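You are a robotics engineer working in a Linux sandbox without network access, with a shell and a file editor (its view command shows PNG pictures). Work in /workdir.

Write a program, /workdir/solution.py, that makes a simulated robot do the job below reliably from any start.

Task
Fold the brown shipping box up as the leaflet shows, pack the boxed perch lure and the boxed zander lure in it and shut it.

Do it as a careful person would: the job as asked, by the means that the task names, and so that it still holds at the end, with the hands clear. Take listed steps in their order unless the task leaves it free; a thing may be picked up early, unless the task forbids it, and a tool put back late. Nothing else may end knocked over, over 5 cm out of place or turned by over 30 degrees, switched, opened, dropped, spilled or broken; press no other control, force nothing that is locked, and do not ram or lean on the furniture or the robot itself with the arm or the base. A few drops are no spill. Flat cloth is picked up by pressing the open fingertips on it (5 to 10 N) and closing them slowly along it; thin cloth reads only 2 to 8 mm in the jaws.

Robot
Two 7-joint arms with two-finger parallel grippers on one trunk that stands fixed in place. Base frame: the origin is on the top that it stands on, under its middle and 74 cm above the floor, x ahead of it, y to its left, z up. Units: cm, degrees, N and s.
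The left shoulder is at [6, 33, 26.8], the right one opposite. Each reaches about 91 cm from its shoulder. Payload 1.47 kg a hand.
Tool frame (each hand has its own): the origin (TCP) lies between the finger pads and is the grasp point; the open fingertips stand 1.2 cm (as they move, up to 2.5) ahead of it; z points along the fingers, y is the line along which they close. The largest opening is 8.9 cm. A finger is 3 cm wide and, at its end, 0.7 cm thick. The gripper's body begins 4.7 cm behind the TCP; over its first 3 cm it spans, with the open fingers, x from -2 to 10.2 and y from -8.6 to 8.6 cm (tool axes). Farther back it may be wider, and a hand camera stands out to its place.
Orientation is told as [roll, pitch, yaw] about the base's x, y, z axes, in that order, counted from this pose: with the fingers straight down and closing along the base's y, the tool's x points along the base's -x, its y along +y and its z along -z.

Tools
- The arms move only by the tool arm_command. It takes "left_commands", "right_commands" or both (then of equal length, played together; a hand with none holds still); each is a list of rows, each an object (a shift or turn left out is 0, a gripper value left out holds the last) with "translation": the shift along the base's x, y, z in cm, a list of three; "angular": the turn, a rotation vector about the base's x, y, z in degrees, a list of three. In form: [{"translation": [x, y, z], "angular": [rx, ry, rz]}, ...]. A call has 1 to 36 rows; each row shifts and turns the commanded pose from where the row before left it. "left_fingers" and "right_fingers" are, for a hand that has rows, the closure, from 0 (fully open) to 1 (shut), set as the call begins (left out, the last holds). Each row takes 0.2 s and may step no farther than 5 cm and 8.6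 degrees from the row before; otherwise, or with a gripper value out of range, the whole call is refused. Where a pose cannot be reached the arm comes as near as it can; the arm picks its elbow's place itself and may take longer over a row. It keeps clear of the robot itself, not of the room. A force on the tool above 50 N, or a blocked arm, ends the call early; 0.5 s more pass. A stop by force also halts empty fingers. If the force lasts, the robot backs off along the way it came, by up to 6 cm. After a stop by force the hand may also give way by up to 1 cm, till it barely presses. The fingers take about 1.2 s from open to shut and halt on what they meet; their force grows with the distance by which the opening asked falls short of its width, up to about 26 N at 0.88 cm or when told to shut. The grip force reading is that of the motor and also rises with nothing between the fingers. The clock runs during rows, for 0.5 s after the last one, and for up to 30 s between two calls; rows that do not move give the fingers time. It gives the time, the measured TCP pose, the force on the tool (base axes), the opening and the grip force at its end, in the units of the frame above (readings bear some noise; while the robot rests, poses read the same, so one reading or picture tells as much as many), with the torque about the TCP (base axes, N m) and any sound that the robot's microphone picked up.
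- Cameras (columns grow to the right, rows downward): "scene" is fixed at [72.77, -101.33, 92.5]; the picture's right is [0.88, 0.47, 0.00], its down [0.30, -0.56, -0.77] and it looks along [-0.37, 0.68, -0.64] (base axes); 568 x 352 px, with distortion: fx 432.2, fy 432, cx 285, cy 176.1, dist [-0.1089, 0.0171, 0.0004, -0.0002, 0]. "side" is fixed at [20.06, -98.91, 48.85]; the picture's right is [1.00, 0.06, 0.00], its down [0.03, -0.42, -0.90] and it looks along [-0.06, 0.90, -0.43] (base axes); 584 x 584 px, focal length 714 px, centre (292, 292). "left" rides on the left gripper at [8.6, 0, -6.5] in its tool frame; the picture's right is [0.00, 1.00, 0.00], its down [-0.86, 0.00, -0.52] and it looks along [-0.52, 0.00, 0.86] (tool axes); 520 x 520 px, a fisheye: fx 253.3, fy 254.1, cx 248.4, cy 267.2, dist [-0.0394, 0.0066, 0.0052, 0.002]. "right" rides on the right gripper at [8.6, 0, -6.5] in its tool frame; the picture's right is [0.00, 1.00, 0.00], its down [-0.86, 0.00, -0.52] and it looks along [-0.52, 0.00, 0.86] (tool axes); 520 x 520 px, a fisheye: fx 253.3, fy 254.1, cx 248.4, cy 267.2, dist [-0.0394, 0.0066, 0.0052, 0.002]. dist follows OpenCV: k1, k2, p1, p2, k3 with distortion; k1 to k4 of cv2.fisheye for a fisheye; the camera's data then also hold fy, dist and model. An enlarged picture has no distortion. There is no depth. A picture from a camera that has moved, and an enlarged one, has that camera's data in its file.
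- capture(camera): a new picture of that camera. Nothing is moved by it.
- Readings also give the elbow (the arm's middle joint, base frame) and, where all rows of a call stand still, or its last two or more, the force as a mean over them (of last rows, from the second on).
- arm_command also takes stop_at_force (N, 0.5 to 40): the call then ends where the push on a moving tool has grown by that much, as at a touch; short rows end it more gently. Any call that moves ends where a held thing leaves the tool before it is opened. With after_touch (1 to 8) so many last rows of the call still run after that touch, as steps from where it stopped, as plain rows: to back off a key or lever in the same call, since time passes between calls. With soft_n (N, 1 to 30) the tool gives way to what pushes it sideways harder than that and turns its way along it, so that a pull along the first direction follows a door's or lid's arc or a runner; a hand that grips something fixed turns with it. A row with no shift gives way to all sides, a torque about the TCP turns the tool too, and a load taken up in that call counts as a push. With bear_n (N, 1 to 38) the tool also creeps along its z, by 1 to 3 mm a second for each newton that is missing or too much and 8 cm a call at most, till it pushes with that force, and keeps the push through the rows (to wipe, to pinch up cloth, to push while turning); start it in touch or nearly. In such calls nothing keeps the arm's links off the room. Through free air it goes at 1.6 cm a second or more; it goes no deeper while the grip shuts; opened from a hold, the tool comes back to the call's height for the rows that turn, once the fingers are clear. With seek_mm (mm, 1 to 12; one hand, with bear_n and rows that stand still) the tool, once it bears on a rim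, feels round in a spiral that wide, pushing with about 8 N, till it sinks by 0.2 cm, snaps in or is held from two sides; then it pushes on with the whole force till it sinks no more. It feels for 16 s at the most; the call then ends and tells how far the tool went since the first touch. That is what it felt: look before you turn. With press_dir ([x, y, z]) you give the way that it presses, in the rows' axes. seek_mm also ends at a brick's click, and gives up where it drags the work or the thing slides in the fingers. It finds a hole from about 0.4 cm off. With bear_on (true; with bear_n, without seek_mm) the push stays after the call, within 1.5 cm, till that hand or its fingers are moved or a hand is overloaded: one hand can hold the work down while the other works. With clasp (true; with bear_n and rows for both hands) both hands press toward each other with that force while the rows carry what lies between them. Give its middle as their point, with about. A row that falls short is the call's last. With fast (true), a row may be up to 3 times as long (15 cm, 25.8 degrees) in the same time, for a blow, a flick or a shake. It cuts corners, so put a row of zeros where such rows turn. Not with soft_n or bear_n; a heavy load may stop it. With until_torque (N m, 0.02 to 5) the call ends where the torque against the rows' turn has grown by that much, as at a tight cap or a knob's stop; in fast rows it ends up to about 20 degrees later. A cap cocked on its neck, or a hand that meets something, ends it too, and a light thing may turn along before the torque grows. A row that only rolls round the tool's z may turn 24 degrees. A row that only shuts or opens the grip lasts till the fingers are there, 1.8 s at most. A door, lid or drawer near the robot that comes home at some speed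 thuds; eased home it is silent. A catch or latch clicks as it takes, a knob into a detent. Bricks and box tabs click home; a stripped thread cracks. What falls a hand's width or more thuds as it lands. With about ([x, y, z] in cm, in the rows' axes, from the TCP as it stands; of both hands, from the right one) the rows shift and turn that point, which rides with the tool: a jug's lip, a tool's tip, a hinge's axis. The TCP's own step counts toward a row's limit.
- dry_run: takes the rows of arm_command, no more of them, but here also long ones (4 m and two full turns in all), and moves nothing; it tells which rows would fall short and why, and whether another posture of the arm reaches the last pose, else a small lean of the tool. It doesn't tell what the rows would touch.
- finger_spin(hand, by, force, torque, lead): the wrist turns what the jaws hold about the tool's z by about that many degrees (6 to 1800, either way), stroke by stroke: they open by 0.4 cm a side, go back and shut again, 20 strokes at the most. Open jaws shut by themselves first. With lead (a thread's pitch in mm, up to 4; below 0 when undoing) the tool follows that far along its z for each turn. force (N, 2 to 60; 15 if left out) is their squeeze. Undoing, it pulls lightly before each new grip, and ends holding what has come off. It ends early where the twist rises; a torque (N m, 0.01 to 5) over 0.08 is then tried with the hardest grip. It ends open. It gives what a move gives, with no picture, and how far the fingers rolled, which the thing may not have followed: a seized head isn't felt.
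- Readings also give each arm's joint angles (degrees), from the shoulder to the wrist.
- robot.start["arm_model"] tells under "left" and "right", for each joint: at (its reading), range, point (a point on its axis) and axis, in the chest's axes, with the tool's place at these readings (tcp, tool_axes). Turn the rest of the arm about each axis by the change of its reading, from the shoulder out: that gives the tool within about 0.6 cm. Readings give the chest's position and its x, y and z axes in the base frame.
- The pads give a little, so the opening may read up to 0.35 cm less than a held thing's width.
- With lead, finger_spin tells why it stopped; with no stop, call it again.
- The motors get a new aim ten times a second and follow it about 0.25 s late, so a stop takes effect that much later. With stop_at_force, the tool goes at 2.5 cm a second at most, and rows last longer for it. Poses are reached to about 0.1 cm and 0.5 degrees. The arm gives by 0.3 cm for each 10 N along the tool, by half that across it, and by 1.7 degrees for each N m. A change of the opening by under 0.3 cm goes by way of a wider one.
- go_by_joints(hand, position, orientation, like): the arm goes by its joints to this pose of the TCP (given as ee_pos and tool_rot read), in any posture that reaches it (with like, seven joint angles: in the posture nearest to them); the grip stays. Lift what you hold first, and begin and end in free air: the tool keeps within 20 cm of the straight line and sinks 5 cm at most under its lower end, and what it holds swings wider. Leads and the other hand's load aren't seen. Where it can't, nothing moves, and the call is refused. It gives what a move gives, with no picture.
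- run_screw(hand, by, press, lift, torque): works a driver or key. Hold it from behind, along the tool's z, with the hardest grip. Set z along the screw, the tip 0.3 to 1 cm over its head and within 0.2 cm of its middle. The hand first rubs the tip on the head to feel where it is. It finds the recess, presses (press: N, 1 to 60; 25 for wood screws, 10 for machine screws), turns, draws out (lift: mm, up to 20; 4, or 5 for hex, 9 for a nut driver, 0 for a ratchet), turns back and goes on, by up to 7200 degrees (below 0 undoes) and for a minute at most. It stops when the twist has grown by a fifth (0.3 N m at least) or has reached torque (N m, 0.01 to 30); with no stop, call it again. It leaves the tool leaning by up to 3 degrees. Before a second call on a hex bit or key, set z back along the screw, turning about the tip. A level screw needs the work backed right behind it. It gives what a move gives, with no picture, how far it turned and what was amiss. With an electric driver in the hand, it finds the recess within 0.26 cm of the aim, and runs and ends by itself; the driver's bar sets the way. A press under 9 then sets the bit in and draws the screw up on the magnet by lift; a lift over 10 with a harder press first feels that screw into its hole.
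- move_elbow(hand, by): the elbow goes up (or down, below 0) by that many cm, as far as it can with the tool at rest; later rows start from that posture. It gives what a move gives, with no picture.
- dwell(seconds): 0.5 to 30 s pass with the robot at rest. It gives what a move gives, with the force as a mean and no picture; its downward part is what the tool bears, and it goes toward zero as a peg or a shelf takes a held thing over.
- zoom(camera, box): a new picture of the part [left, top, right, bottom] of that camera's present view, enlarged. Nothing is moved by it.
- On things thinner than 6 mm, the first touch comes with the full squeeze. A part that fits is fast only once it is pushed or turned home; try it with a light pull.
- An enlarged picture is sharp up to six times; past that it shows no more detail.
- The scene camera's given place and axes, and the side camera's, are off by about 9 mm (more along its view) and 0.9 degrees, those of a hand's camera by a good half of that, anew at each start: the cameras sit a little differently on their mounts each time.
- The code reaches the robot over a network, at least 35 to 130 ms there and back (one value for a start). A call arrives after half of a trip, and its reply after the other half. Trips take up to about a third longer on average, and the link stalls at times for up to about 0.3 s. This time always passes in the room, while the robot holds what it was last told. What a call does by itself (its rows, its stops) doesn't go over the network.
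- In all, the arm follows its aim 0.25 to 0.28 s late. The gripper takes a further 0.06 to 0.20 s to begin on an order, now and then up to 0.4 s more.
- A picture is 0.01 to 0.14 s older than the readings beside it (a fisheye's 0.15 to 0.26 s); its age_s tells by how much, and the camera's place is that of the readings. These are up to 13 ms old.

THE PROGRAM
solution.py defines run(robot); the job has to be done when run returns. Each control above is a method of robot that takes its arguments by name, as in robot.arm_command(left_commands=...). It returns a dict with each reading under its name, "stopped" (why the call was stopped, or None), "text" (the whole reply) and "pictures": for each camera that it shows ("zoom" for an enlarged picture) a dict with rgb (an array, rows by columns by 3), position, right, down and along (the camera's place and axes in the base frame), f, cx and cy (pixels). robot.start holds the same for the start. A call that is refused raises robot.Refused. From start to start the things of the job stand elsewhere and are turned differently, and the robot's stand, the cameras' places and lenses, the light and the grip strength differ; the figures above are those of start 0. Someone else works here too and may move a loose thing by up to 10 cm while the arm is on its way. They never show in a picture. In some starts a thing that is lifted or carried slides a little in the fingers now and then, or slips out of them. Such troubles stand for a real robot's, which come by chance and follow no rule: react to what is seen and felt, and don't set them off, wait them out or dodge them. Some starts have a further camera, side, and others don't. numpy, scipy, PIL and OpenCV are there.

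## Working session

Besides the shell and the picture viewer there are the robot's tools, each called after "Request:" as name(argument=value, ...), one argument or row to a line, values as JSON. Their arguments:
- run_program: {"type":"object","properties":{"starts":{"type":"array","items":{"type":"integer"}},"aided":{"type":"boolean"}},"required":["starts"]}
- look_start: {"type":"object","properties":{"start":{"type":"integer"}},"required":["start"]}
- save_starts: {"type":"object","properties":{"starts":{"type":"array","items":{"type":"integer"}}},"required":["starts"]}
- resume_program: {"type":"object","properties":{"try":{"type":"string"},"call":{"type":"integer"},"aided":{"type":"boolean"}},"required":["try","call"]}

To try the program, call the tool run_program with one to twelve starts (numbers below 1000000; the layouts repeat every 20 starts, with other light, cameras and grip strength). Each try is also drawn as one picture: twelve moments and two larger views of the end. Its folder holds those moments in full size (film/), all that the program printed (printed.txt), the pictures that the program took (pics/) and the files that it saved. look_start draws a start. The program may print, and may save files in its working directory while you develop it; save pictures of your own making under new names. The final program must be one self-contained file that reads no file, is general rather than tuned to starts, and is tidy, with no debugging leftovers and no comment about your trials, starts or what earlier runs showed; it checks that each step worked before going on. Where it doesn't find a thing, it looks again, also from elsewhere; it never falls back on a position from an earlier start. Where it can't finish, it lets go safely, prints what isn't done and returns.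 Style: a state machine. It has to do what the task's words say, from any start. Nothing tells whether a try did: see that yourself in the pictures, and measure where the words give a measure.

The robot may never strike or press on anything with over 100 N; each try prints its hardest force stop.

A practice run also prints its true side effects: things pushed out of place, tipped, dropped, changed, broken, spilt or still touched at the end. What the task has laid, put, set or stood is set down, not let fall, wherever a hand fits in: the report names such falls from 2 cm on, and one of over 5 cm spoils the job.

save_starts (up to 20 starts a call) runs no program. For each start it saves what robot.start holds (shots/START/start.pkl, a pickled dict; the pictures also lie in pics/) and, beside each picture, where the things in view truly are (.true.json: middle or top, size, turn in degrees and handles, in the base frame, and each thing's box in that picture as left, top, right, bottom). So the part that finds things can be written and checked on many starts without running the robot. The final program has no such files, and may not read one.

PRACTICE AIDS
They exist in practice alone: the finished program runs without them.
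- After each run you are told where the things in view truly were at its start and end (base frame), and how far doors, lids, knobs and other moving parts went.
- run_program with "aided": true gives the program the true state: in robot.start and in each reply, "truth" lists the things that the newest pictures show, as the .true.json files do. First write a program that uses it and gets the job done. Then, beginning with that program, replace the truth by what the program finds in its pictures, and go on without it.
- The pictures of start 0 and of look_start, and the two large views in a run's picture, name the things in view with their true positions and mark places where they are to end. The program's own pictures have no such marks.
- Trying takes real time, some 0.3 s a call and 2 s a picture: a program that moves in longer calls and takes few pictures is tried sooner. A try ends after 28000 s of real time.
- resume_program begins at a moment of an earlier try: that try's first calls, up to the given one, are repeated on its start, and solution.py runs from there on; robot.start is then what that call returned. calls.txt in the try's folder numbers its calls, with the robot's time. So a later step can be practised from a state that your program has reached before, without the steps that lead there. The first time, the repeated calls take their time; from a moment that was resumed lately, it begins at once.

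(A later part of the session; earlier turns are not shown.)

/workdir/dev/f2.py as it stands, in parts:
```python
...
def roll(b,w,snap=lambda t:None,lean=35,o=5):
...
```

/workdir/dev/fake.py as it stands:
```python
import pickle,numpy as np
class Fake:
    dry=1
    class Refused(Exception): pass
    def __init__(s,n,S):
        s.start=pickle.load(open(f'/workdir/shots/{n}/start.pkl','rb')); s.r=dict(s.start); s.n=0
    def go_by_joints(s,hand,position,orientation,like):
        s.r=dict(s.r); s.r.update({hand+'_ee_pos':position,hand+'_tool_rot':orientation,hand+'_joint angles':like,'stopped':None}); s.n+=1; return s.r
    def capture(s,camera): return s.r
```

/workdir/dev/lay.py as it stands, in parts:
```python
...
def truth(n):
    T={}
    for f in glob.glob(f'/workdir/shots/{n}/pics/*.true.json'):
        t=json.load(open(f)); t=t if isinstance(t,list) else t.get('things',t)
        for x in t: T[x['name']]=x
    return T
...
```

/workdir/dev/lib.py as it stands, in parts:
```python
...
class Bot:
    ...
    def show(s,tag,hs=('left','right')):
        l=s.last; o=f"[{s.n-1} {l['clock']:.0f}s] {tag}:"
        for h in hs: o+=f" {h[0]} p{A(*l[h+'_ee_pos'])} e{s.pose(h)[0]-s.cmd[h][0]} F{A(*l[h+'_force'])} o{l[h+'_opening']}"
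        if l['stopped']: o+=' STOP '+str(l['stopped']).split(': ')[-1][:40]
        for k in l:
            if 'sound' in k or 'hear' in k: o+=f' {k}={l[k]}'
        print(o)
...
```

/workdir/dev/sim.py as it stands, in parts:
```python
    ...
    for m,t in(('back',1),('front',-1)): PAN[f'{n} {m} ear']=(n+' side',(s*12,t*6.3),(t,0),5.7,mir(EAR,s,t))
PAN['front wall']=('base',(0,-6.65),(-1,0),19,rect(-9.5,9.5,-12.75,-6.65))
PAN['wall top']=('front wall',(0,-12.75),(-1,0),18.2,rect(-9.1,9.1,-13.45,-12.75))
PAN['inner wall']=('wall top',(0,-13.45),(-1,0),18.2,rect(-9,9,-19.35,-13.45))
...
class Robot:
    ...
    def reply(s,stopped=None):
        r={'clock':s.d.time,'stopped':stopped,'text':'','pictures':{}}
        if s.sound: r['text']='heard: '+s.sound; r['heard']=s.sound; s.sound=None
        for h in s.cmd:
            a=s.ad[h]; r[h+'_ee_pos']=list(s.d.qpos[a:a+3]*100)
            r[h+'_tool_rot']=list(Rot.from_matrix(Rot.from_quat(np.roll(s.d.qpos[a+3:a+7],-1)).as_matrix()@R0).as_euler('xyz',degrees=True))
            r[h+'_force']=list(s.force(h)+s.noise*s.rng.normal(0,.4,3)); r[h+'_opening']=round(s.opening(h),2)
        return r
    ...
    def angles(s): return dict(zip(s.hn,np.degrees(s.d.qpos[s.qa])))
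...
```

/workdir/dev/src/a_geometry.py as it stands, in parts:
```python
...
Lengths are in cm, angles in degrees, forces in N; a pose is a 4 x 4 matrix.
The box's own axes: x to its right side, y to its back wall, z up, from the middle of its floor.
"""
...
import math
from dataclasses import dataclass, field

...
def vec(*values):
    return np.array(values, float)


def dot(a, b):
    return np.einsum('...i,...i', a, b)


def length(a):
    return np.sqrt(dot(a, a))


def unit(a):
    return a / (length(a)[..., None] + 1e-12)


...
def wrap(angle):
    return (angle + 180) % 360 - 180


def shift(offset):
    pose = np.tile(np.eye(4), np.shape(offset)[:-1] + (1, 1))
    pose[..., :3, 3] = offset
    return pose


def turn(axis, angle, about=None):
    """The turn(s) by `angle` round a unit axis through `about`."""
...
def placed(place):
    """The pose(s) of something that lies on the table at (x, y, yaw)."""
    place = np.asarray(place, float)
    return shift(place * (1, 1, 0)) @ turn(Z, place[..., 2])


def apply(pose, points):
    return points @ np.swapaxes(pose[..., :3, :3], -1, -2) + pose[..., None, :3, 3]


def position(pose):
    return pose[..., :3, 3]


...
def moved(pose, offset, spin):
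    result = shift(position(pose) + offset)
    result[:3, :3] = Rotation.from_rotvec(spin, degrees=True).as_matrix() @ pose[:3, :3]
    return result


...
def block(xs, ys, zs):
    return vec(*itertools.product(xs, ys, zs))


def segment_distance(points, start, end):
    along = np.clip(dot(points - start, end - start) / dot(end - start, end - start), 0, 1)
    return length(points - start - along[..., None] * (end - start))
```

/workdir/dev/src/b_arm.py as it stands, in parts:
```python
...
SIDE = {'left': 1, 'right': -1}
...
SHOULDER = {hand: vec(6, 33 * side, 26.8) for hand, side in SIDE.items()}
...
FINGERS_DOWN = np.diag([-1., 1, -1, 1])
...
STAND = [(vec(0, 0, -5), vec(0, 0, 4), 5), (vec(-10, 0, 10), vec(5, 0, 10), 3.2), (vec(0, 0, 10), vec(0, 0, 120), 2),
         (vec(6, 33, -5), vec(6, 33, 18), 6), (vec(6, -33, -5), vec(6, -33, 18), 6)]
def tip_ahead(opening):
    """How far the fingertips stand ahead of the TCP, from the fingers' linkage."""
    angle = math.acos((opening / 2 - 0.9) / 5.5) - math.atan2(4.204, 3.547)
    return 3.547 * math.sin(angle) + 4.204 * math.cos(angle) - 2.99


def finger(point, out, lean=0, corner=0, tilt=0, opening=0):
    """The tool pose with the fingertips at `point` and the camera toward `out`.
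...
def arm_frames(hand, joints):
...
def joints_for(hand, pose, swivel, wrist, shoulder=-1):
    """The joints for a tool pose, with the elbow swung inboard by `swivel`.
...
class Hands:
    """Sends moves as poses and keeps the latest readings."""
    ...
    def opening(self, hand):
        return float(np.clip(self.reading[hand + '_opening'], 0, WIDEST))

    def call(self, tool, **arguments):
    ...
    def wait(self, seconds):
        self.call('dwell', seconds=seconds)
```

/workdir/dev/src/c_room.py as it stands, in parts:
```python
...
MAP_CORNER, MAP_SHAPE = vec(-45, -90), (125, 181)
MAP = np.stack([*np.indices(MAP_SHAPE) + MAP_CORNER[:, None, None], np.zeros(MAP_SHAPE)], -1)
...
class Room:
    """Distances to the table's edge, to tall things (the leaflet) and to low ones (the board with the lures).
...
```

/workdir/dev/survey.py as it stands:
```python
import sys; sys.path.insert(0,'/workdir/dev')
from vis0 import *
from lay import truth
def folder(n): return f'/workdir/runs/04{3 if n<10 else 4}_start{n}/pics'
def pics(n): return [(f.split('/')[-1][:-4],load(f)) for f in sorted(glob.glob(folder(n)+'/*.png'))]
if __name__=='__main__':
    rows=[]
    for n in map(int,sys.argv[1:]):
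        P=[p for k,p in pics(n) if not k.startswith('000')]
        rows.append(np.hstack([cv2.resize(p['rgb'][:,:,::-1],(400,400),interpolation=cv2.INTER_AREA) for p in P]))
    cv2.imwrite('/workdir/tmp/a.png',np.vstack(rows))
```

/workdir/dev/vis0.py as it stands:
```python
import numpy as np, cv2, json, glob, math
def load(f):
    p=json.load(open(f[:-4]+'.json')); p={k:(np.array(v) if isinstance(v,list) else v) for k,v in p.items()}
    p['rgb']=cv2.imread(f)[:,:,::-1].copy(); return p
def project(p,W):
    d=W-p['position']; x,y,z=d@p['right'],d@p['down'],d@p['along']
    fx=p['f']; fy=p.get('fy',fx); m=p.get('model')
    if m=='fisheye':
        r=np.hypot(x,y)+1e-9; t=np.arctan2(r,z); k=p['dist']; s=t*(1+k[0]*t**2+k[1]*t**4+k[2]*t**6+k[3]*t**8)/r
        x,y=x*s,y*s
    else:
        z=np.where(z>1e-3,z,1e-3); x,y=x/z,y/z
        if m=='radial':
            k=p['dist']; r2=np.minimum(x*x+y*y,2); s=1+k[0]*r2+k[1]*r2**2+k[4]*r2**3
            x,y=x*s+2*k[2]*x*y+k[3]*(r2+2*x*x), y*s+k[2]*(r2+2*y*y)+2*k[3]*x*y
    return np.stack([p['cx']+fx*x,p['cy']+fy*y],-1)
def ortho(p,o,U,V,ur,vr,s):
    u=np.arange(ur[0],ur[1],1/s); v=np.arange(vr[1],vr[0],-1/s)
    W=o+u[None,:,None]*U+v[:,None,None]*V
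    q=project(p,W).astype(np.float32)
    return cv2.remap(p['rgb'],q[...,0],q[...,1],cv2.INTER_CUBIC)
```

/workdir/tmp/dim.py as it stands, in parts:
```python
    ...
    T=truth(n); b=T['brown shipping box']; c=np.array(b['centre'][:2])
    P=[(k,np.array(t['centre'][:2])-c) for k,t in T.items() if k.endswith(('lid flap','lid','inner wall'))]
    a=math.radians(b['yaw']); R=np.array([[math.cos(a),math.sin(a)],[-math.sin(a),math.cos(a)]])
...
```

```bash
cd /workdir/dev; cat > src/d_things.py <<'E'
# ---------------------------------------------------------------- the box and the lures

class Shape:
    """Flat convex panels, each given as (parent, outline) and hinged on its outline's first edge."""

    def __init__(self, panels, height, thickness):
        self.names = list(panels)
        self.parents = [self.names.index(parent or name) for name, (parent, _) in panels.items()]
        self.outlines = [vec(*[(x, y, height) for x, y in outline]) for _, outline in panels.values()]
        self.height, self.thickness = height, thickness
        self.inward = [self.inward_normals(outline) for outline in self.outlines]
        self.rims = [self.spaced(outline, 1.5)[0] for outline in self.outlines]
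        marks = [self.edge_marks(i) for i in range(len(panels))]
        self.marks, self.tangents, self.hinged = (np.concatenate(part) for part in zip(*marks))
        self.owner = np.repeat(np.arange(len(panels)), [len(part[0]) for part in marks])

    @staticmethod
    def inward_normals(outline):
        normals = unit(np.cross(Z, np.roll(outline, -1, 0) - outline))
        return normals * np.sign(dot(normals, outline.mean(0) - outline))[:, None]

    @staticmethod
    def spaced(outline, gap, phase=0.):
        """Points along an outline, with the direction and the number of their edge."""
        edges = np.roll(outline, -1, 0) - outline
        counts = np.maximum(np.round(length(edges) / gap), 1).astype(int)
        edge = np.repeat(np.arange(len(outline)), counts)
        shares = np.concatenate([(np.arange(n) + phase) / n for n in counts])
        return outline[edge] + shares[:, None] * edges[edge], unit(edges)[edge], edge

    def edge_marks(self, i):
        points, tangents, edge = self.spaced(self.outlines[i], 0.8, 0.5)
        keep = np.ones(len(points), bool)
        for child, parent in enumerate(self.parents):
            if parent == i != child:
                keep &= segment_distance(points, *self.outlines[child][:2]) > 0.2
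        return points[keep], tangents[keep], (edge[keep] == 0) & (i > 0)

    def frames(self, angles):
        """Each panel's pose, for points given as on the flat blank."""
        frames = [np.eye(4)]
        for i, name in enumerate(self.names[1:], 1):
            fold = turn(np.cross(self.inward[i][0], Z), angles[name], self.outlines[i][0]) if angles.get(name) else np.eye(4)
            frames.append(frames[self.parents[i]] @ fold)
        return np.array(frames)

    def covers(self, i, points, margin=0.):
        return (dot(points[..., None, :] - self.outlines[i], self.inward[i]) > -margin).all(-1)

    def surface(self, angles, gap=2.5):
        """Points spread over all panels, and the panel of each."""
        points, owners = [], []
        for i, frame in enumerate(self.frames(angles)):
            low, high = self.outlines[i].min(0), self.outlines[i].max(0)
            grid = block(*[np.linspace(low[k] + 0.3, high[k] - 0.3, round((high - low)[k] / gap) + 1) for k in (0, 1)], low[2:])
            points.append(apply(frame, grid[self.covers(i, grid)]))
            owners += [i] * len(points[-1])
        return np.concatenate(points), np.array(owners)


def band(half_width, near, far):
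    return [(-half_width, near), (half_width, near), (half_width, far), (-half_width, far)]


def mirrored(outline, across, along=1):
    return [(x * across, y * along) for x, y in outline]


ACROSS = {'right': 1, 'left': -1}
ALONG = {'front': -1, 'back': 1}
BLANK = Shape({
    'floor': (None, band(9.4, -6.65, 6.65)),
    **{f'{side} side': ('floor', mirrored([(9.4, -6.3), (9.4, 6.3), (15.5, 6.3), (15.5, -6.3)], u))
       for side, u in ACROSS.items()},
    **{f'{side} {end} ear': (f'{side} side', mirrored([(9.7, 6.3), (15.4, 6.3), (15.4, 10.8), (14.55, 12.25), (9.7, 12.25)], u, v))
       for side, u in ACROSS.items() for end, v in ALONG.items()},
    'front wall': ('floor', band(9.5, -6.65, -12.75)),
    'wall top': ('front wall', band(9.1, -12.75, -13.45)),
    'inner wall': ('wall top', [(-9.1, -13.45), (9.1, -13.45), (8.85, -19.45), (-8.85, -19.45)]),
    'back wall': ('floor', band(9.5, 6.65, 12.75)),
    'lid': ('back wall', band(8.97, 12.75, 25.05)),
    'flap': ('lid', [(-8.3, 25.05), (8.3, 25.05), (7.3, 30.3), (-7.3, 30.3)]),
    **{f'{side} wing': ('lid', mirrored([(8.97, 24.3), (8.97, 13.35), (10.2, 13.6), (11.5, 14.6), (12.8, 16.2), (13.7, 17.8),
                                         (14.25, 19.5), (14.25, 22.2)], u)) for side, u in ACROSS.items()},
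}, height=0.15, thickness=0.3)

# A lure lies in a clear case on a coloured card; the card is what the cameras see.
CASE = vec(14.5, 4.8, 2)
CARD = Shape({'card': (None, band(7.1, -2.25, 2.25))}, height=0.2, thickness=0)
BOARD_TOP = 0.9


@dataclass
class Thing:
    """Where a thing lies (x, y, yaw), on what height, and how far its panels are folded."""
    name: str
    shape: Shape
    place: np.ndarray = None
    level: float = 0.
    angles: dict = field(default_factory=dict)

    @property
    def pose(self):
        return shift(self.level * Z) @ placed(self.place)

    def frames(self):
        return self.pose @ self.shape.frames(self.angles)

    def changed(self, place=None, **angles):
        return replace(self, place=self.place if place is None else place, angles={**self.angles, **angles})
E
cat > src/e_sight.py <<'E'
# ---------------------------------------------------------------- seeing

# How a thing's colour differs from the table's: weights of log red, green and blue, and the level that counts as its own.
TINTS = {'box': (vec(1, 0, -1), 0.22), 'perch': (vec(-1, 1, 0), 0.12), 'zander': (vec(0.3, 0.7, -1), 0.6)}


def robot_blobs(hands, viewer):
    """Balls (centre, radius) that cover what the robot may hide from a hand's camera."""
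    links = [(start, end, radius + 0.8) for start, end, radius in STAND]
    for hand in SIDE:
        joints = position(arm_frames(hand, hands.joints(hand)))
        links += [(joints[a], joints[b], radius) for a, b, radius in ((0, 2, 8), (2, 4, 8.5), (4, 6, 6))
                  if hand != viewer or a == 0]
        half, tip = hands.opening(hand) / 2, tip_ahead(hands.opening(hand))
        parts = [((0, 0, -15), (0, 0, -7), 5.5), ((-4, 0, -10), (9, 0, -8.5), 3)] if hand != viewer else []
        for side in (1, -1):
            parts += [((x, side * (half + 0.5), tip - 0.6), (x, side * (half + 0.8), tip - 4), 1.15) for x in (-1, 0, 1)]
            parts += [((0, side * (half + 1), tip - 4.6), (0, side * (half + 3.8), tip - 6.4), 2),
                      ((0, side * (half + 3.8), tip - 6.4), (0, 0, -5), 2)]
        links += [(*apply(hands.pose(hand), vec(start, end)), radius) for start, end, radius in parts]
    return [(centre, radius) for start, end, radius in links
            for centre in np.linspace(np.maximum(start, (-99, -99, 0)), end, 2 + int(2 * length(end - start) / radius))]


class Picture:
    """A hand camera's picture in log colours, with a mask of what the robot does not hide."""

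    def __init__(self, shot, hand, hands, eyes):
        self.shot, self.hand, self.eyes = shot, hand, eyes
        self.mount = shift(vec(*shot['position']))
        self.mount[:3, :3] = np.column_stack([shot['right'], shot['down'], shot['along']])
        self.logs = np.log(cv2.GaussianBlur(np.asarray(shot['rgb'], np.float32), (0, 0), 0.7) + 4)
        self.bright = self.logs.mean(2)
        clear = (self.bright > math.log(13)).astype(np.uint8)
        clear[int(shot['cy'] + 0.6 * shot['f']):] = 0
        centres, radii = map(np.array, zip(*robot_blobs(hands, hand)))
        pixels, ahead = self.project(centres)
        distances = length(centres - position(self.mount))
        for pixel, distance, radius in zip(pixels[ahead], distances[ahead], radii[ahead]):
            size = shot['f'] * math.asin(min(radius / distance, 0.6))
            cv2.circle(clear, np.round(pixel).astype(int).tolist(), round(size), 0, -1)
        self.clear = cv2.erode(clear, np.ones((7, 7)), borderValue=0)

    @property
    def pose(self):
        error = self.eyes.errors[self.hand]
        return self.mount @ moved(np.eye(4), error[:3], error[3:])

    def project(self, points, pose=None):
        pose = self.pose if pose is None else pose
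        local = (points - position(pose)) @ pose[:3, :3]
        sideways = length(local[..., :2]) + 1e-9
        angle = np.arctan2(sideways, local[..., 2])
        spread = angle * np.polyval([*self.shot['dist'][::-1], 1], np.minimum(angle, 1.4) ** 2) / sideways
        scale, centre = vec(self.shot['f'], self.shot['fy']), vec(self.shot['cx'], self.shot['cy'])
        return centre + scale * local[..., :2] * spread[..., None], angle < 1.45

    @staticmethod
    def sample(image, pixels):
        rows_and_columns = [pixels[..., 1].ravel(), pixels[..., 0].ravel()]
        return ndimage.map_coordinates(image, rows_and_columns, np.float32, order=1).reshape(pixels.shape[:-1])

    def at(self, image, points):
        """The image's values where these points show, and whether they show."""
        pixels, ahead = self.project(points)
        return self.sample(image, pixels), ahead & (self.sample(self.clear, pixels) > 0.5)

    def tint(self, name):
        """Above 0 where the colour is the thing's."""
        weights, level = TINTS[name]
        return (self.logs - self.eyes.table_colour[self.hand]) @ weights.astype(np.float32) - np.float32(level)

    def silhouette(self, thing):
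        mask = np.zeros(self.clear.shape, np.uint8)
        for frame, rim in zip(thing.frames(), thing.shape.rims):
            pixels, ahead = self.project(apply(frame, rim))
            if ahead.sum() > 2:
                cv2.fillPoly(mask, [np.round(pixels[ahead] * 16).astype(np.int32)], 1, shift=4)
        return mask


def in_sight(thing, points, eye):
    """Whether none of the thing's panels lies between the eye and each point."""
    free = np.ones(len(points), bool)
    for i, frame in enumerate(np.linalg.inv(thing.frames())):
        start, rays = apply(frame, points), apply(frame, eye[None]) - apply(frame, points)
        share = (thing.shape.height - start[:, 2]) / (rays[:, 2] + 1e-9)
        between = (share * length(rays) > 0.4) & (share < 1)
        free[between] &= ~thing.shape.covers(i, (start + share[:, None] * rays)[between], 0.1)
    return free


class Edges:
    """A thing's edges as one picture should show them, and how strongly it shows edges beside each."""
    OFFSETS = np.linspace(-1, 1, 41)

    def __init__(self, thing, picture, reach):
        shape, eye = thing.shape, position(picture.pose)
        frames = thing.frames()
        points = dot(frames[shape.owner, :3, :3], shape.marks[:, None]) + position(frames[shape.owner])
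        tangents = dot(frames[shape.owner, :3, :3], shape.tangents[:, None])
        self.marks = np.flatnonzero(picture.at(picture.clear, points)[1] & in_sight(thing, points, eye))
        points, tangents, owner = points[self.marks], tangents[self.marks], shape.owner[self.marks]
        across = unit(np.cross(tangents, points - eye))
        self.pixels = picture.project(points)[0]
        along = picture.project(points + 0.25 * tangents)[0] - self.pixels
        self.normals = unit(along[:, ::-1] * (1, -1))
        self.scale = np.abs(dot(picture.project(points + 0.1 * across)[0] - self.pixels, self.normals)) * 10
        self.share = np.minimum(length(along) * 4 / self.scale, 1)

        # Against the table an edge shows as a step in colour at the card's rim; against other card, as a change of brightness.
        covered = picture.silhouette(thing)
        probe = self.normals * (2 + 0.3 * self.scale[:, None])
        self.outward = np.round(picture.sample(covered, self.pixels - probe) - picture.sample(covered, self.pixels + probe))
        neighbour = np.where(shape.hinged[self.marks], np.array(shape.parents)[owner], owner)
        bulge = np.maximum(*[np.abs(dot(frames[i, :3, 2], across)) for i in (owner, neighbour)])
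        self.rim = self.outward * bulge * shape.thickness / 2 * self.scale
        self.steps = self.OFFSETS * np.maximum(reach * self.scale, 2.5)[:, None]
        line = self.pixels[:, None] + (self.rim[:, None] + self.steps)[..., None] * self.normals[:, None]
        strip = line + np.multiply.outer([-1, 0, 1], along)[:, :, None]
        slope = lambda image, half: (picture.sample(image, strip - half * self.normals[:, None])
                                     - picture.sample(image, strip + half * self.normals[:, None])).mean(0)
        colour = self.outward[:, None] * slope(picture.tint(thing.name), 1.5) / 0.1
        shade = np.abs(slope(picture.bright, 1)) / 0.05
        self.strength = np.where(self.outward[:, None] != 0, colour, shade) * picture.sample(picture.clear, line)

    def matches(self):
        """Each edge's distance in pixels from the best edge in the picture, and how far that is to be trusted."""
        best = np.argmax(np.sqrt(np.maximum(self.strength, 0)) * (1 - 0.4 * self.OFFSETS ** 2), 1)
        peak = self.strength[np.arange(len(best)), best]
        near = np.abs(self.steps - self.steps[np.arange(len(best)), best, None]) < 3
        weights = np.maximum(self.strength - 0.6 * peak[:, None], 0) * near + 1e-9
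        trust = np.clip(peak - 0.7, 0, 1) * self.share * np.where(self.outward != 0, 1, 0.15)
        return (weights * self.steps).sum(1) / weights.sum(1), trust * (best > 0) * (best < len(self.OFFSETS) - 1)

    def agreement(self):
        """For each edge, from -1 if the picture shows none near to 1 if it shows a clear one."""
        return np.clip((self.strength * (1 - 0.5 * self.OFFSETS ** 2)).max(1) - 1, -1, 1) * self.share


class Eyes:
    """Takes pictures, fits the things to them and learns on the way how the cameras sit on their mounts."""

    def __init__(self, hands, room):
        self.hands, self.room = hands, room
        self.errors = {hand: np.zeros(6) for hand in SIDE}
        self.certainty = np.diag(np.tile(1 / 0.4 ** 2, 12))
        self.table_colour = {}

    def look(self, *cameras):
        self.hands.wait(0.5)
        pictures = [Picture(self.hands.call('capture', camera=hand)['pictures'][hand], hand, self.hands, self)
                    for hand in cameras or SIDE]
        return pictures

    def learn_table_colour(self, pictures):
        """The table is the least red of what lies round the robot's feet."""
        for hand in SIDE:
            colours = []
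            for picture in (picture for picture in pictures if picture.hand == hand):
                pixels, ahead = picture.project(block(range(-4, 27), range(-36, 37), [0]))
                pixels = pixels[ahead & (picture.sample(picture.clear, pixels) > 0.5)].astype(int)
                colours.append(picture.logs[pixels[:, 1], pixels[:, 0]])
            colours = np.concatenate(colours)
            warmth = colours[:, 0] - colours[:, 2]
            self.table_colour[hand] = np.median(colours[np.abs(warmth - np.percentile(warmth, 15)) < 0.05], 0)

    def evidence(self, name, pictures, height):
        """A map of how much the pictures show of a thing's colour at that height: from -1 (none) to 1, and 0 where hidden."""
        seen = [picture.at(np.clip(picture.tint(name) * 15, -1, 1), MAP + height * Z) for picture in pictures]
        return sum(values * shown for values, shown in seen) / np.maximum(sum(shown * 1 for _, shown in seen), 1)

    def fit(self, thing, pictures, free=(), reaches=(1.2, 0.7, 0.4, 0.4), learn=False):
        """The thing, moved and with its `free` panels turned so that its edges lie on those in the pictures."""
        count = 3 + len(free)
        size = count + 12 + 6 * len(pictures)
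        prior = np.diag(np.r_[[0.01] * 3, [0.01] * len(free), [0] * 12, np.tile([100] * 3 + [50] * 3, len(pictures))])
        prior[count:count + 12, count:count + 12] = self.certainty + (0 if learn else 1e6) * np.eye(12)
        total = np.zeros(size)

        def altered(change):
            return thing.changed(thing.place + change[:3], **{name: thing.angles.get(name, 0) + change[3 + k] for k, name in enumerate(free)})

        def marks(change):
            frames = altered(change).frames()[thing.shape.owner]
            return dot(frames[:, :3, :3], thing.shape.marks[:, None]) + position(frames)

        for reach in reaches:
            points = marks(np.zeros(count))
            nudged = [marks(0.05 * step) for step in np.eye(count)]
            slopes, misses, trusts = [], [], []
            for n, picture in enumerate(pictures):
                edges = Edges(thing, picture, reach)
                seen = [picture.project(each[edges.marks])[0] for each in nudged]
                seen += [picture.project(points[edges.marks], picture.pose @ moved(np.eye(4), step[:3], step[3:]))[0] for step in 0.05 * np.eye(6)]
                effect = dot(np.array(seen) - edges.pixels, edges.normals).T / 0.05
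                slope = np.zeros((len(effect), size))
                slope[:, :count] = effect[:, :count]
                for first in (count + 6 * list(SIDE).index(picture.hand), count + 12 + 6 * n):
                    slope[:, first:first + 6] = effect[:, count:]
                slopes.append(slope)
                miss, trust = edges.matches()
                misses.append(miss)
                trusts.append(trust)
            slope, miss, trust = map(np.concatenate, (slopes, misses, trusts))
            change = np.zeros(size)
            for tolerance in np.geomspace(6 * reach, 0.8, 6):
                weights = trust / (1 + ((miss - slope @ change) / tolerance) ** 2) ** 2
                normal = slope.T * weights @ slope + prior
                change = np.linalg.solve(normal, slope.T * weights @ miss - prior @ total)
            thing = altered(change)
            total[:count + 12] += change[:count + 12]
            for k, hand in enumerate(SIDE):
                self.errors[hand] = self.errors[hand] + change[count + 6 * k:count + 6 * k + 6]
        if learn:
            self.certainty = np.linalg.inv(np.linalg.inv(normal)[count:count + 12, count:count + 12])
        return thing

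    def quality(self, thing, pictures):
        """How well the thing's outline agrees with the pictures, from -1 to 1, and on how many points that rests."""
        edges = [Edges(thing, picture, 0.35) for picture in pictures]
        agreement = np.concatenate([each.agreement()[each.outward != 0] for each in edges])
        return agreement.sum() / (sum(each.share[each.outward != 0].sum() for each in edges) + 5), len(agreement)

    def search(self, thing, pictures, allowed):
        """The thing at the place where it best explains the pictures, anywhere on the `allowed` map cells."""
        points = thing.shape.surface(thing.angles, 1.5 if thing.shape is CARD else 3)[0] + thing.level * Z
        heights, levels = np.unique(np.round(points[:, 2] / 1.5) * 1.5, return_inverse=True)
        evidence = np.pad([self.evidence(thing.name, pictures, height) * allowed for height in heights], ((0, 0), (40, 40), (40, 40)))
        yaws = np.arange(0, 180 if thing.shape is CARD else 360, 6)
        scores = np.zeros((len(yaws), *MAP_SHAPE))
        for score, yaw in zip(scores, yaws):
            for level, (i, j) in zip(levels, np.round(apply(turn(Z, yaw), points)[:, :2]).astype(int) + 40):
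                score += evidence[level, i:i + MAP_SHAPE[0], j:j + MAP_SHAPE[1]]
        peaks = np.argwhere((scores == ndimage.maximum_filter(scores, 7, mode='wrap')) & (scores > max(0.6 * scores.max(), 0)))
        peaks = sorted(peaks, key=lambda peak: -scores[tuple(peak)])[:5]
        found = [self.fit(thing.changed(vec(*MAP[i, j, :2], yaws[k])), pictures, reaches=(2, 1.2, 0.7, 0.4)) for k, i, j in peaks]
        return max(found, key=lambda each: np.prod(self.quality(each, pictures)), default=None)
E
sed -i 's/from dataclasses import dataclass, field/from dataclasses import dataclass, field, replace/' src/a_geometry.py
cat > offline.py <<'E'
import sys,json,glob,pickle,time,importlib,numpy as np,cv2
sys.path.insert(0,'/workdir/dev')
import survey
src='\n\n'.join(open(f).read() for f in sorted(glob.glob('/workdir/dev/src/*.py')))
open('/workdir/tmp/S.py','w').write(src); sys.path.insert(0,'/workdir/tmp')
import S
from S import *
from fake import Fake
def survey_setup(n):
    """pictures of the survey run with a stand-in for the readings"""
    R=Fake(n,S); hands=Hands(R); room=Room(hands); eyes=Eyes(hands,room)
    P=[(k,p) for k,p in survey.pics(n) if not k.startswith('000')]
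    out=[]
    for i,(pt,d,lean) in enumerate((((33,19,29),(1,0,0),0),((30,15,29),(-.9,-.44,0),-28))):
        r=dict(R.start)
        for h in SIDE:
            pose=finger(vec(*pt)*(1,SIDE[h],1),unit(vec(*d)*(1,SIDE[h],1)),lean)
            r[h+'_ee_pos']=position(pose); r[h+'_tool_rot']=Rotation.from_matrix((pose@FINGERS_DOWN)[:3,:3]).as_euler('xyz',degrees=True); r[h+'_joint angles']=joints_for(h,pose,35,1)
        hands.reading=r
        for k,p in P[2*i:2*i+2]: out.append(Picture(p,k[4:],hands,eyes))
    eyes.learn_table_colour(out)
    return hands,room,eyes,out
def draw(picture,things,s=1):
    im=np.clip(np.asarray(picture.shot['rgb'])[:,:,::-1]*1.4,0,255).astype('u1'); im[picture.clear==0]//=2; im[picture.clear==0,0]+=60
    im=cv2.resize(im,None,fx=s,fy=s,interpolation=cv2.INTER_CUBIC)
    for t in things:
        e=Edges(t,picture,0.35); a=e.agreement()
        for p,k,o in zip(e.pixels+e.rim[:,None]*e.normals,a,e.outward):
            cv2.circle(im,tuple(np.round((p+.5)*s-.5).astype(int).tolist()),1,((0,255,0) if o else (255,255,0)) if k>0 else (0,0,255),-1)
    return im
def true_box(T):
    b=T['brown shipping box']; c=vec(*b['centre'][:2]); yaw=b['yaw']; num=den=0
    for name,(u,v) in {'left side':(-12.45,0),'right side':(12.45,0),'inner wall':(0,-16.45),'lid':(0,18.9),'lid flap':(0,27.7)}.items():
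        t=T.get('brown shipping box '+name)
        if t and t['centre'][2]<0.3:
            d=vec(*t['centre'][:2])-c; w=u*u+v*v; num+=w*wrap(math.degrees(math.atan2(d[1],d[0])-math.atan2(v,u))-yaw); den+=w
    return vec(*c,yaw+(num/den if den else 0))
E
cat > v4.py <<'E'
from offline import *
for n in map(int,sys.argv[1:]):
    hands,room,eyes,P=survey_setup(n); T=survey.truth(n); tb=true_box(T)
    t0=time.time()
    box=Thing('box',BLANK,tb+vec(.5,-.5,2))
    b0=eyes.fit(box,P); b1=eyes.fit(b0,P,learn=True,reaches=(1.2,.7,.4,.4,.3))
    single=[np.round(eyes.fit(b1,[p]).place-tb,2) for p in P]
    print(n,np.round(b0.place-tb,2),np.round(b1.place-tb,2),np.round(eyes.quality(b1,P),2),np.round(eyes.errors['left'],2),np.round(eyes.errors['right'],2),f'{time.time()-t0:.1f}s')
    if len(sys.argv)<4: print(*single)
cv2.imwrite('/workdir/tmp/a.png',np.vstack([np.hstack([draw(p,[b1],1.5) for p in P[i:i+2]]) for i in (0,2)]))
E
python3 v4.py 0 7
```

```text
0 [-0.2  -0.13  0.24] [-0.1  -0.12  0.26] [  0.98 620.  ] [ 0.3   0.13 -0.14 -0.05 -0.31 -0.1 ] [-0.06  0.04 -0.42 -0.19  0.12  0.06] 2.0s
[-0.03 -0.18  0.34] [-0.13 -0.08  0.2 ] [-0.07 -0.18  0.22] [-0.13 -0.04  0.34]
7 [-0.04 -0.02  0.24] [-0.04 -0.07  0.19] [  0.98 702.  ] [-0.09 -0.21  0.2  -0.01  0.24 -0.01] [-0.    0.47  0.04  0.41  0.28  0.33] 2.2s
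[-0.08 -0.18  0.08] [-0.01  0.06  0.16] [ 0.02 -0.2   0.17] [-0.02  0.08  0.22]
```

View /workdir/tmp/a.png

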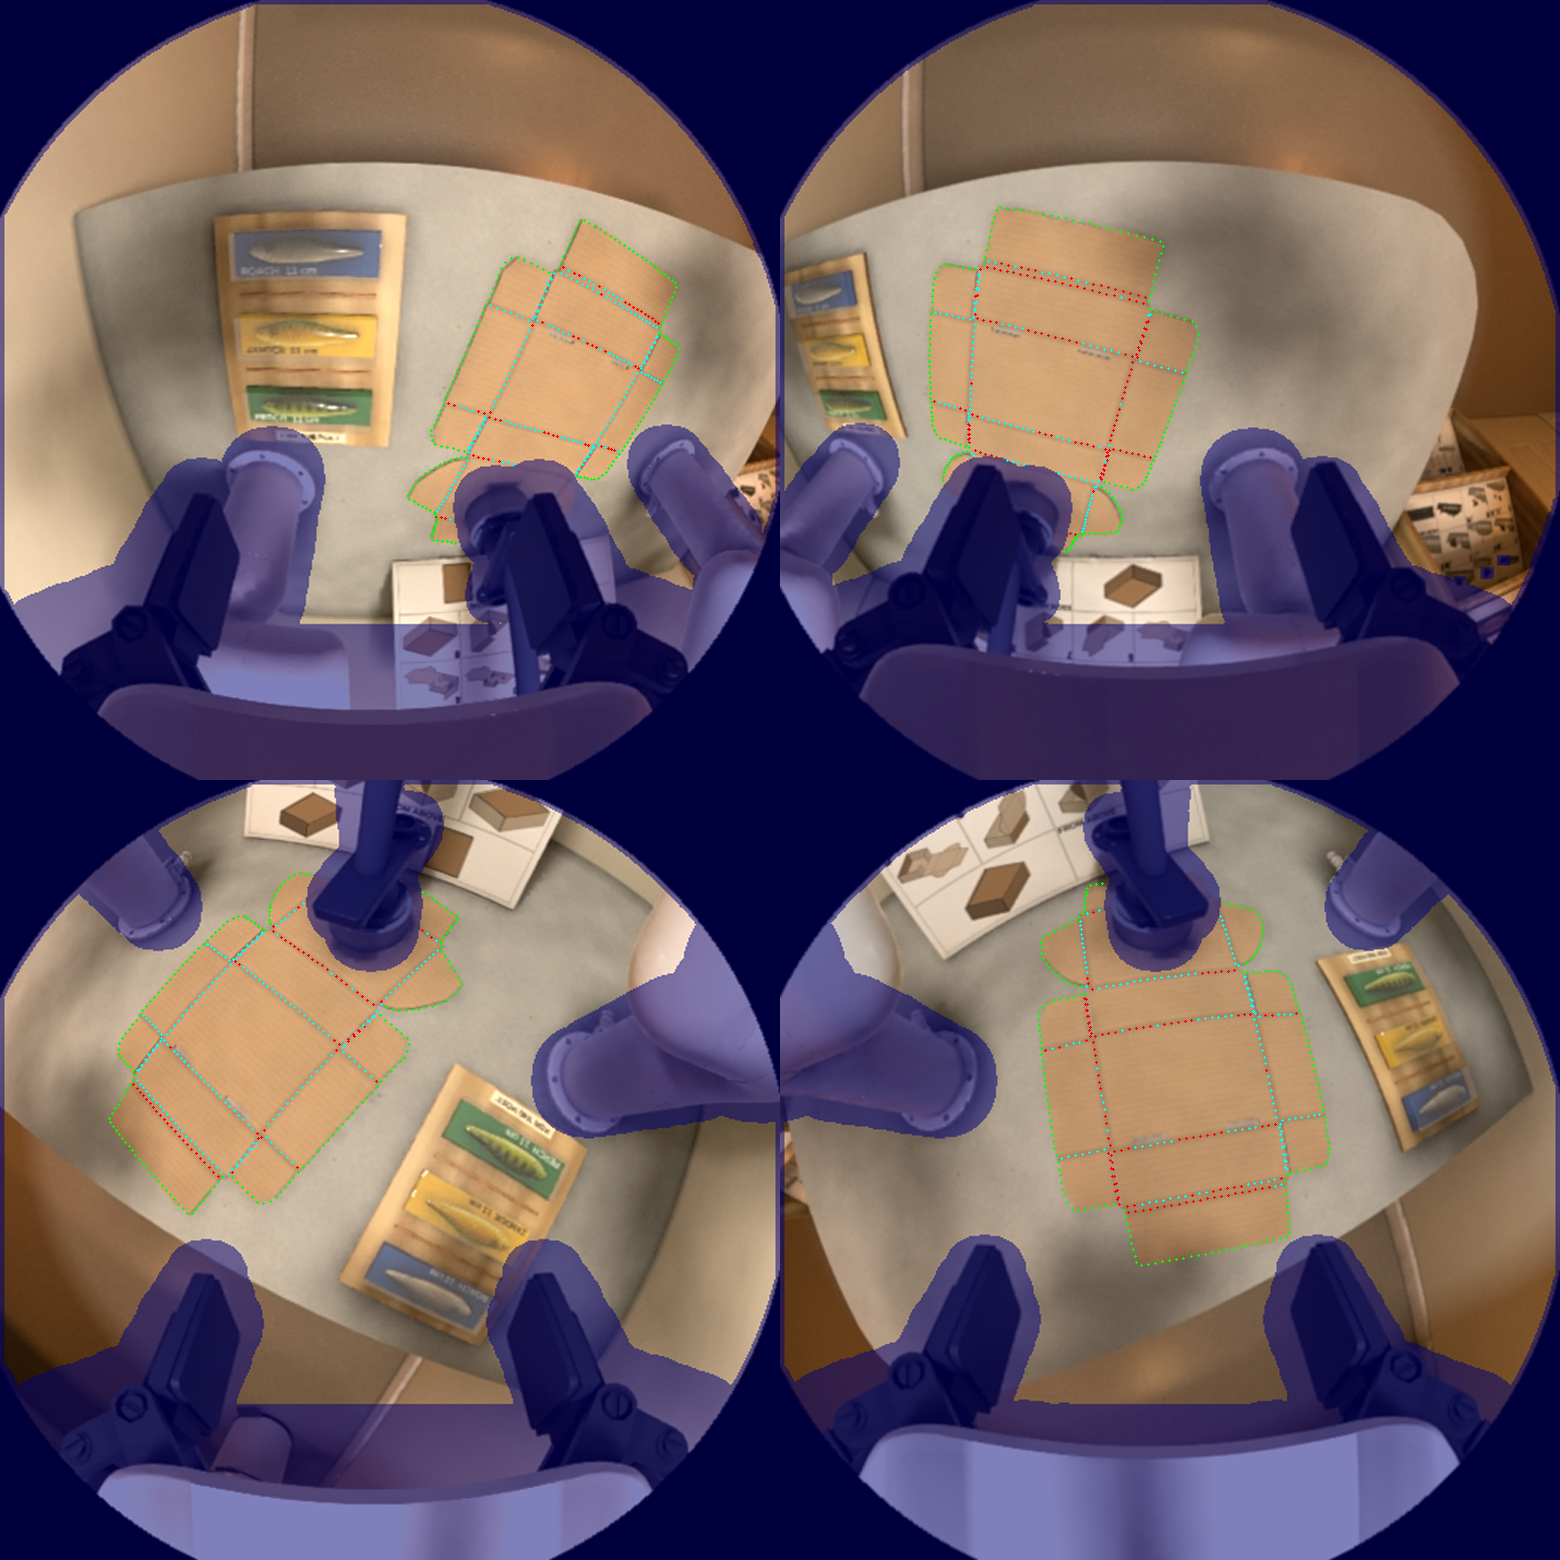

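```bash
cd /workdir/dev; cat > src/f_survey.py <<'E'
# ---------------------------------------------------------------- mapping the table

def disc(radius):
    return cv2.getStructuringElement(cv2.MORPH_ELLIPSE, (2 * radius + 1,) * 2)


def hulls(cells, least):
    """The convex hulls of all connected patches of at least so many cells."""
    result = np.zeros(MAP_SHAPE, np.uint8)
    labels, count = ndimage.label(cells)
    for label in range(1, count + 1):
        if (labels == label).sum() >= least:
            cv2.fillConvexPoly(result, cv2.convexHull(np.argwhere(labels == label)[:, ::-1].astype(np.int32)), 1)
    return result > 0


def map_table(eyes, pictures):
    """The table is the convex patch of its own colour round the robot's feet."""
    bare = ndimage.binary_opening(eyes.evidence('box', pictures, 0) < -0.5, disc(2)) & (np.abs(MAP[..., 1]) < 46)
    feet = hulls(segment_distance(MAP, SHOULDER['left'] * (1, 1, 0), SHOULDER['right'] * (1, 1, 0)) < 6, 1)
    labels = ndimage.label(bare | feet)[0]
    table = hulls(labels == labels[feet][0], 1)
    table |= np.abs(MAP[..., 1]) >= 46
    table &= hulls(bare & table | feet, 1).any(1)[:, None]
    return table


def map_print(pictures, free):
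    """Cells that any picture shows as covered by printed lines: the leaflet stands there or hides them."""
    printed = np.zeros(MAP_SHAPE, bool)
    for picture in pictures:
        lines = cv2.dilate(cv2.morphologyEx(picture.bright, cv2.MORPH_BLACKHAT, disc(3)), disc(2))
        inside = cv2.erode(picture.clear, disc(4), borderValue=0)
        values, shown = picture.at(lines * inside, MAP)
        printed |= shown & free & (values > 0.2)
    patches = ndimage.binary_opening(ndimage.binary_closing(printed, disc(5)), disc(2))
    return hulls(ndimage.binary_dilation(patches, disc(6)) & (printed | patches), 1) & hulls(ndimage.binary_dilation(patches, disc(6)), 400)
E
cat > v5.py <<'E'
from offline import *
ims=[]
for n in map(int,sys.argv[1:]):
    hands,room,eyes,P=survey_setup(n); T=survey.truth(n); tb=true_box(T)
    t0=time.time()
    table=map_table(eyes,P)
    lures=[eyes.search(Thing(k,CARD,level=BOARD_TOP),P,table) for k in('perch','zander')]
    near=np.min([length(MAP-l.place*(1,1,0)) for l in lures],0)
    box=eyes.search(Thing('box',BLANK),P,table&(near>8))
    box=eyes.fit(box,P,learn=True,reaches=(.7,.4,.4,.3))
    lures=[eyes.fit(l,P) for l in lures]
    le=[]
    for l in lures:
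        t=T[f'boxed {l.name} lure']; d=l.place-vec(*t['centre'][:2],t['yaw']); d[2]=wrap(2*d[2])/2; le+=[np.round(d,2),np.round(eyes.quality(l,P),2)]
    d=box.place-tb; d[2]=wrap(d[2])
    print(n,np.round(d,2),np.round(eyes.quality(box,P),2),*le,f'{time.time()-t0:.1f}s')
    flat=np.any([BLANK.covers(i,apply(np.linalg.inv(box.pose),MAP),2) for i in range(len(BLANK.names))],0)
    ev=eyes.evidence('box',P,0)
    other=hulls(ndimage.binary_opening((ev>-0.3)&table&~flat&(length(MAP-lures[1].place*(1,1,0))<19)|(near<9),disc(2)),100)
    tall=map_print(P,ndimage.binary_erosion(table,disc(2))&~flat&~ndimage.binary_dilation(other,disc(2)))
    im=np.stack([(ev+1)*60+30]*3,-1); im[table,1]+=70; im[other,0]+=100; im[tall,2]+=120
    if 'shipping box leaflet' in T:
        t=T['shipping box leaflet']; q=apply(placed(vec(*t['centre'][:2],t['yaw'])),vec(*[(x,y,0) for x,y in band(21,-9.65,9.65)]))[:,:2]-MAP_CORNER
        im=np.clip(im,0,255).astype('u1'); cv2.polylines(im,[np.round(q[:,::-1]).astype(np.int32)],True,(255,255,255))
    im=cv2.resize(np.clip(im,0,255).astype('u1')[::-1,::-1],None,fx=2,fy=2,interpolation=cv2.INTER_NEAREST); cv2.putText(im,str(n),(5,20),0,.7,(255,255,255),2); ims.append(im)
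while len(ims)%4: ims.append(ims[0]*0)
cv2.imwrite('/workdir/tmp/a.png',np.vstack([np.hstack(ims[i:i+4]) for i in range(0,len(ims),4)]))
E
python3 v5.py $(seq 0 19)
```

```text
0 [-0.1  -0.12  0.26] [  0.98 620.  ] [-0.19 -0.08  0.49] [  0.82 192.  ] [  -7.77 -113.01   89.66] [-0.42 70.  ] 7.4sTraceback (most recent call last):
  File "/workdir/dev/v5.py", line 8, in <module>
    near=np.min([length(MAP-l.place*(1,1,0)) for l in lures],0)
                            ^^^^^^^
AttributeError: 'NoneType' object has no attribute 'place'
```

View /workdir/tmp/a.png

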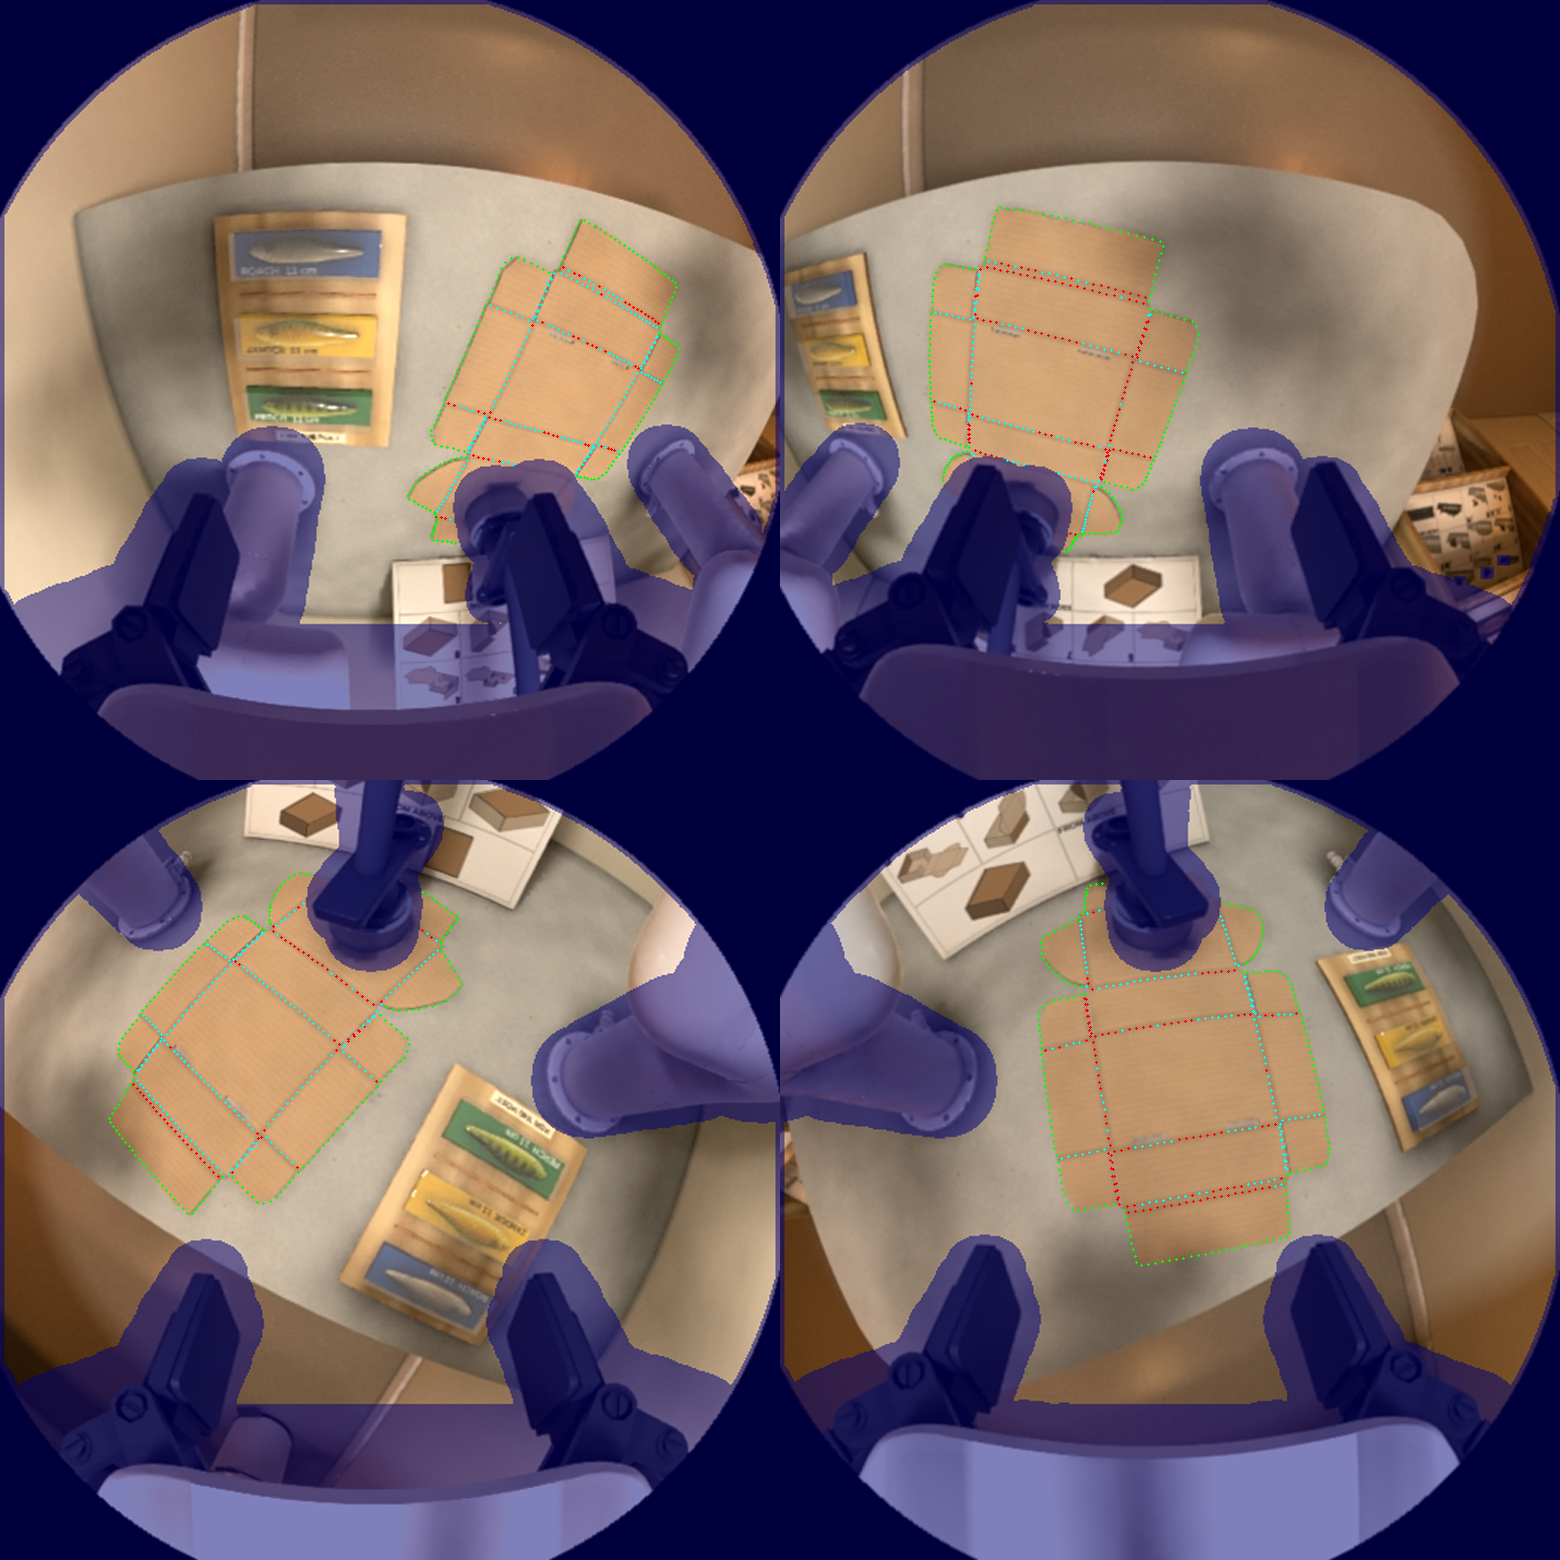

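```bash
cd /workdir/dev; cat > v6.py <<'E'
from offline import *
D={k:[] for k in('perch','zander','roach','board','card','pfish','zfish')}
for n in range(20):
    hands,room,eyes,P=survey_setup(n); T=survey.truth(n)
    def col(t,pts,key):
        W=apply(placed(vec(*t['centre'][:2],t['yaw'])),pts)
        for p in P:
            v=[p.at(p.logs[...,c]-eyes.table_colour[p.hand][c],W) for c in range(3)]; ok=v[0][1]
            if ok.mean()>.6: D[key].append(np.median([x[0][ok] for x in v],1))
    for k in('perch','zander','roach'): col(T[f'boxed {k} lure'],np.r_[block([-6.3,6.3],[-1,0,1],[1.1]),block([3,4,5],[-1.5,1.5],[1.1])],k)
    col(T['boxed perch lure'],block([-3,-1,1,3],[0],[1.8]),'pfish'); col(T['boxed zander lure'],block([-3,-1,1,3],[0],[1.8]),'zfish')
    col(T['order board'],block([-8.6,8.6],range(-10,11,2),[.9]),'board'); col(T['brown shipping box'],block([-5,0,5],[-3,0,3],[.3]),'card')
for k,v in D.items():
    v=np.array(v); print(k,len(v),'R-G',np.round(np.percentile(v[:,0]-v[:,1],[0,10,50,90,100]),2),'G-B',np.round(np.percentile(v[:,1]-v[:,2],[0,10,50,90,100]),2))
E
python3 v6.py
```

```text
perch 62 R-G [-0.4  -0.31 -0.25 -0.06  0.09] G-B [0.07 0.16 0.23 0.29 0.35]
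zander 63 R-G [0.04 0.13 0.18 0.2  0.23] G-B [0.28 0.37 0.56 0.68 0.82]
roach 63 R-G [-0.22 -0.19 -0.13 -0.06  0.05] G-B [-0.41 -0.36 -0.27 -0.18 -0.  ]
board 63 R-G [-0.07  0.05  0.15  0.18  0.19] G-B [0.04 0.13 0.25 0.3  0.32]
card 79 R-G [0.12 0.14 0.17 0.19 0.2 ] G-B [0.17 0.19 0.21 0.23 0.24]
pfish 65 R-G [-0.23 -0.09 -0.03  0.01  0.04] G-B [0.03 0.11 0.22 0.39 0.53]
zfish 73 R-G [0.01 0.08 0.13 0.18 0.21] G-B [0.23 0.28 0.41 0.56 0.62]
```

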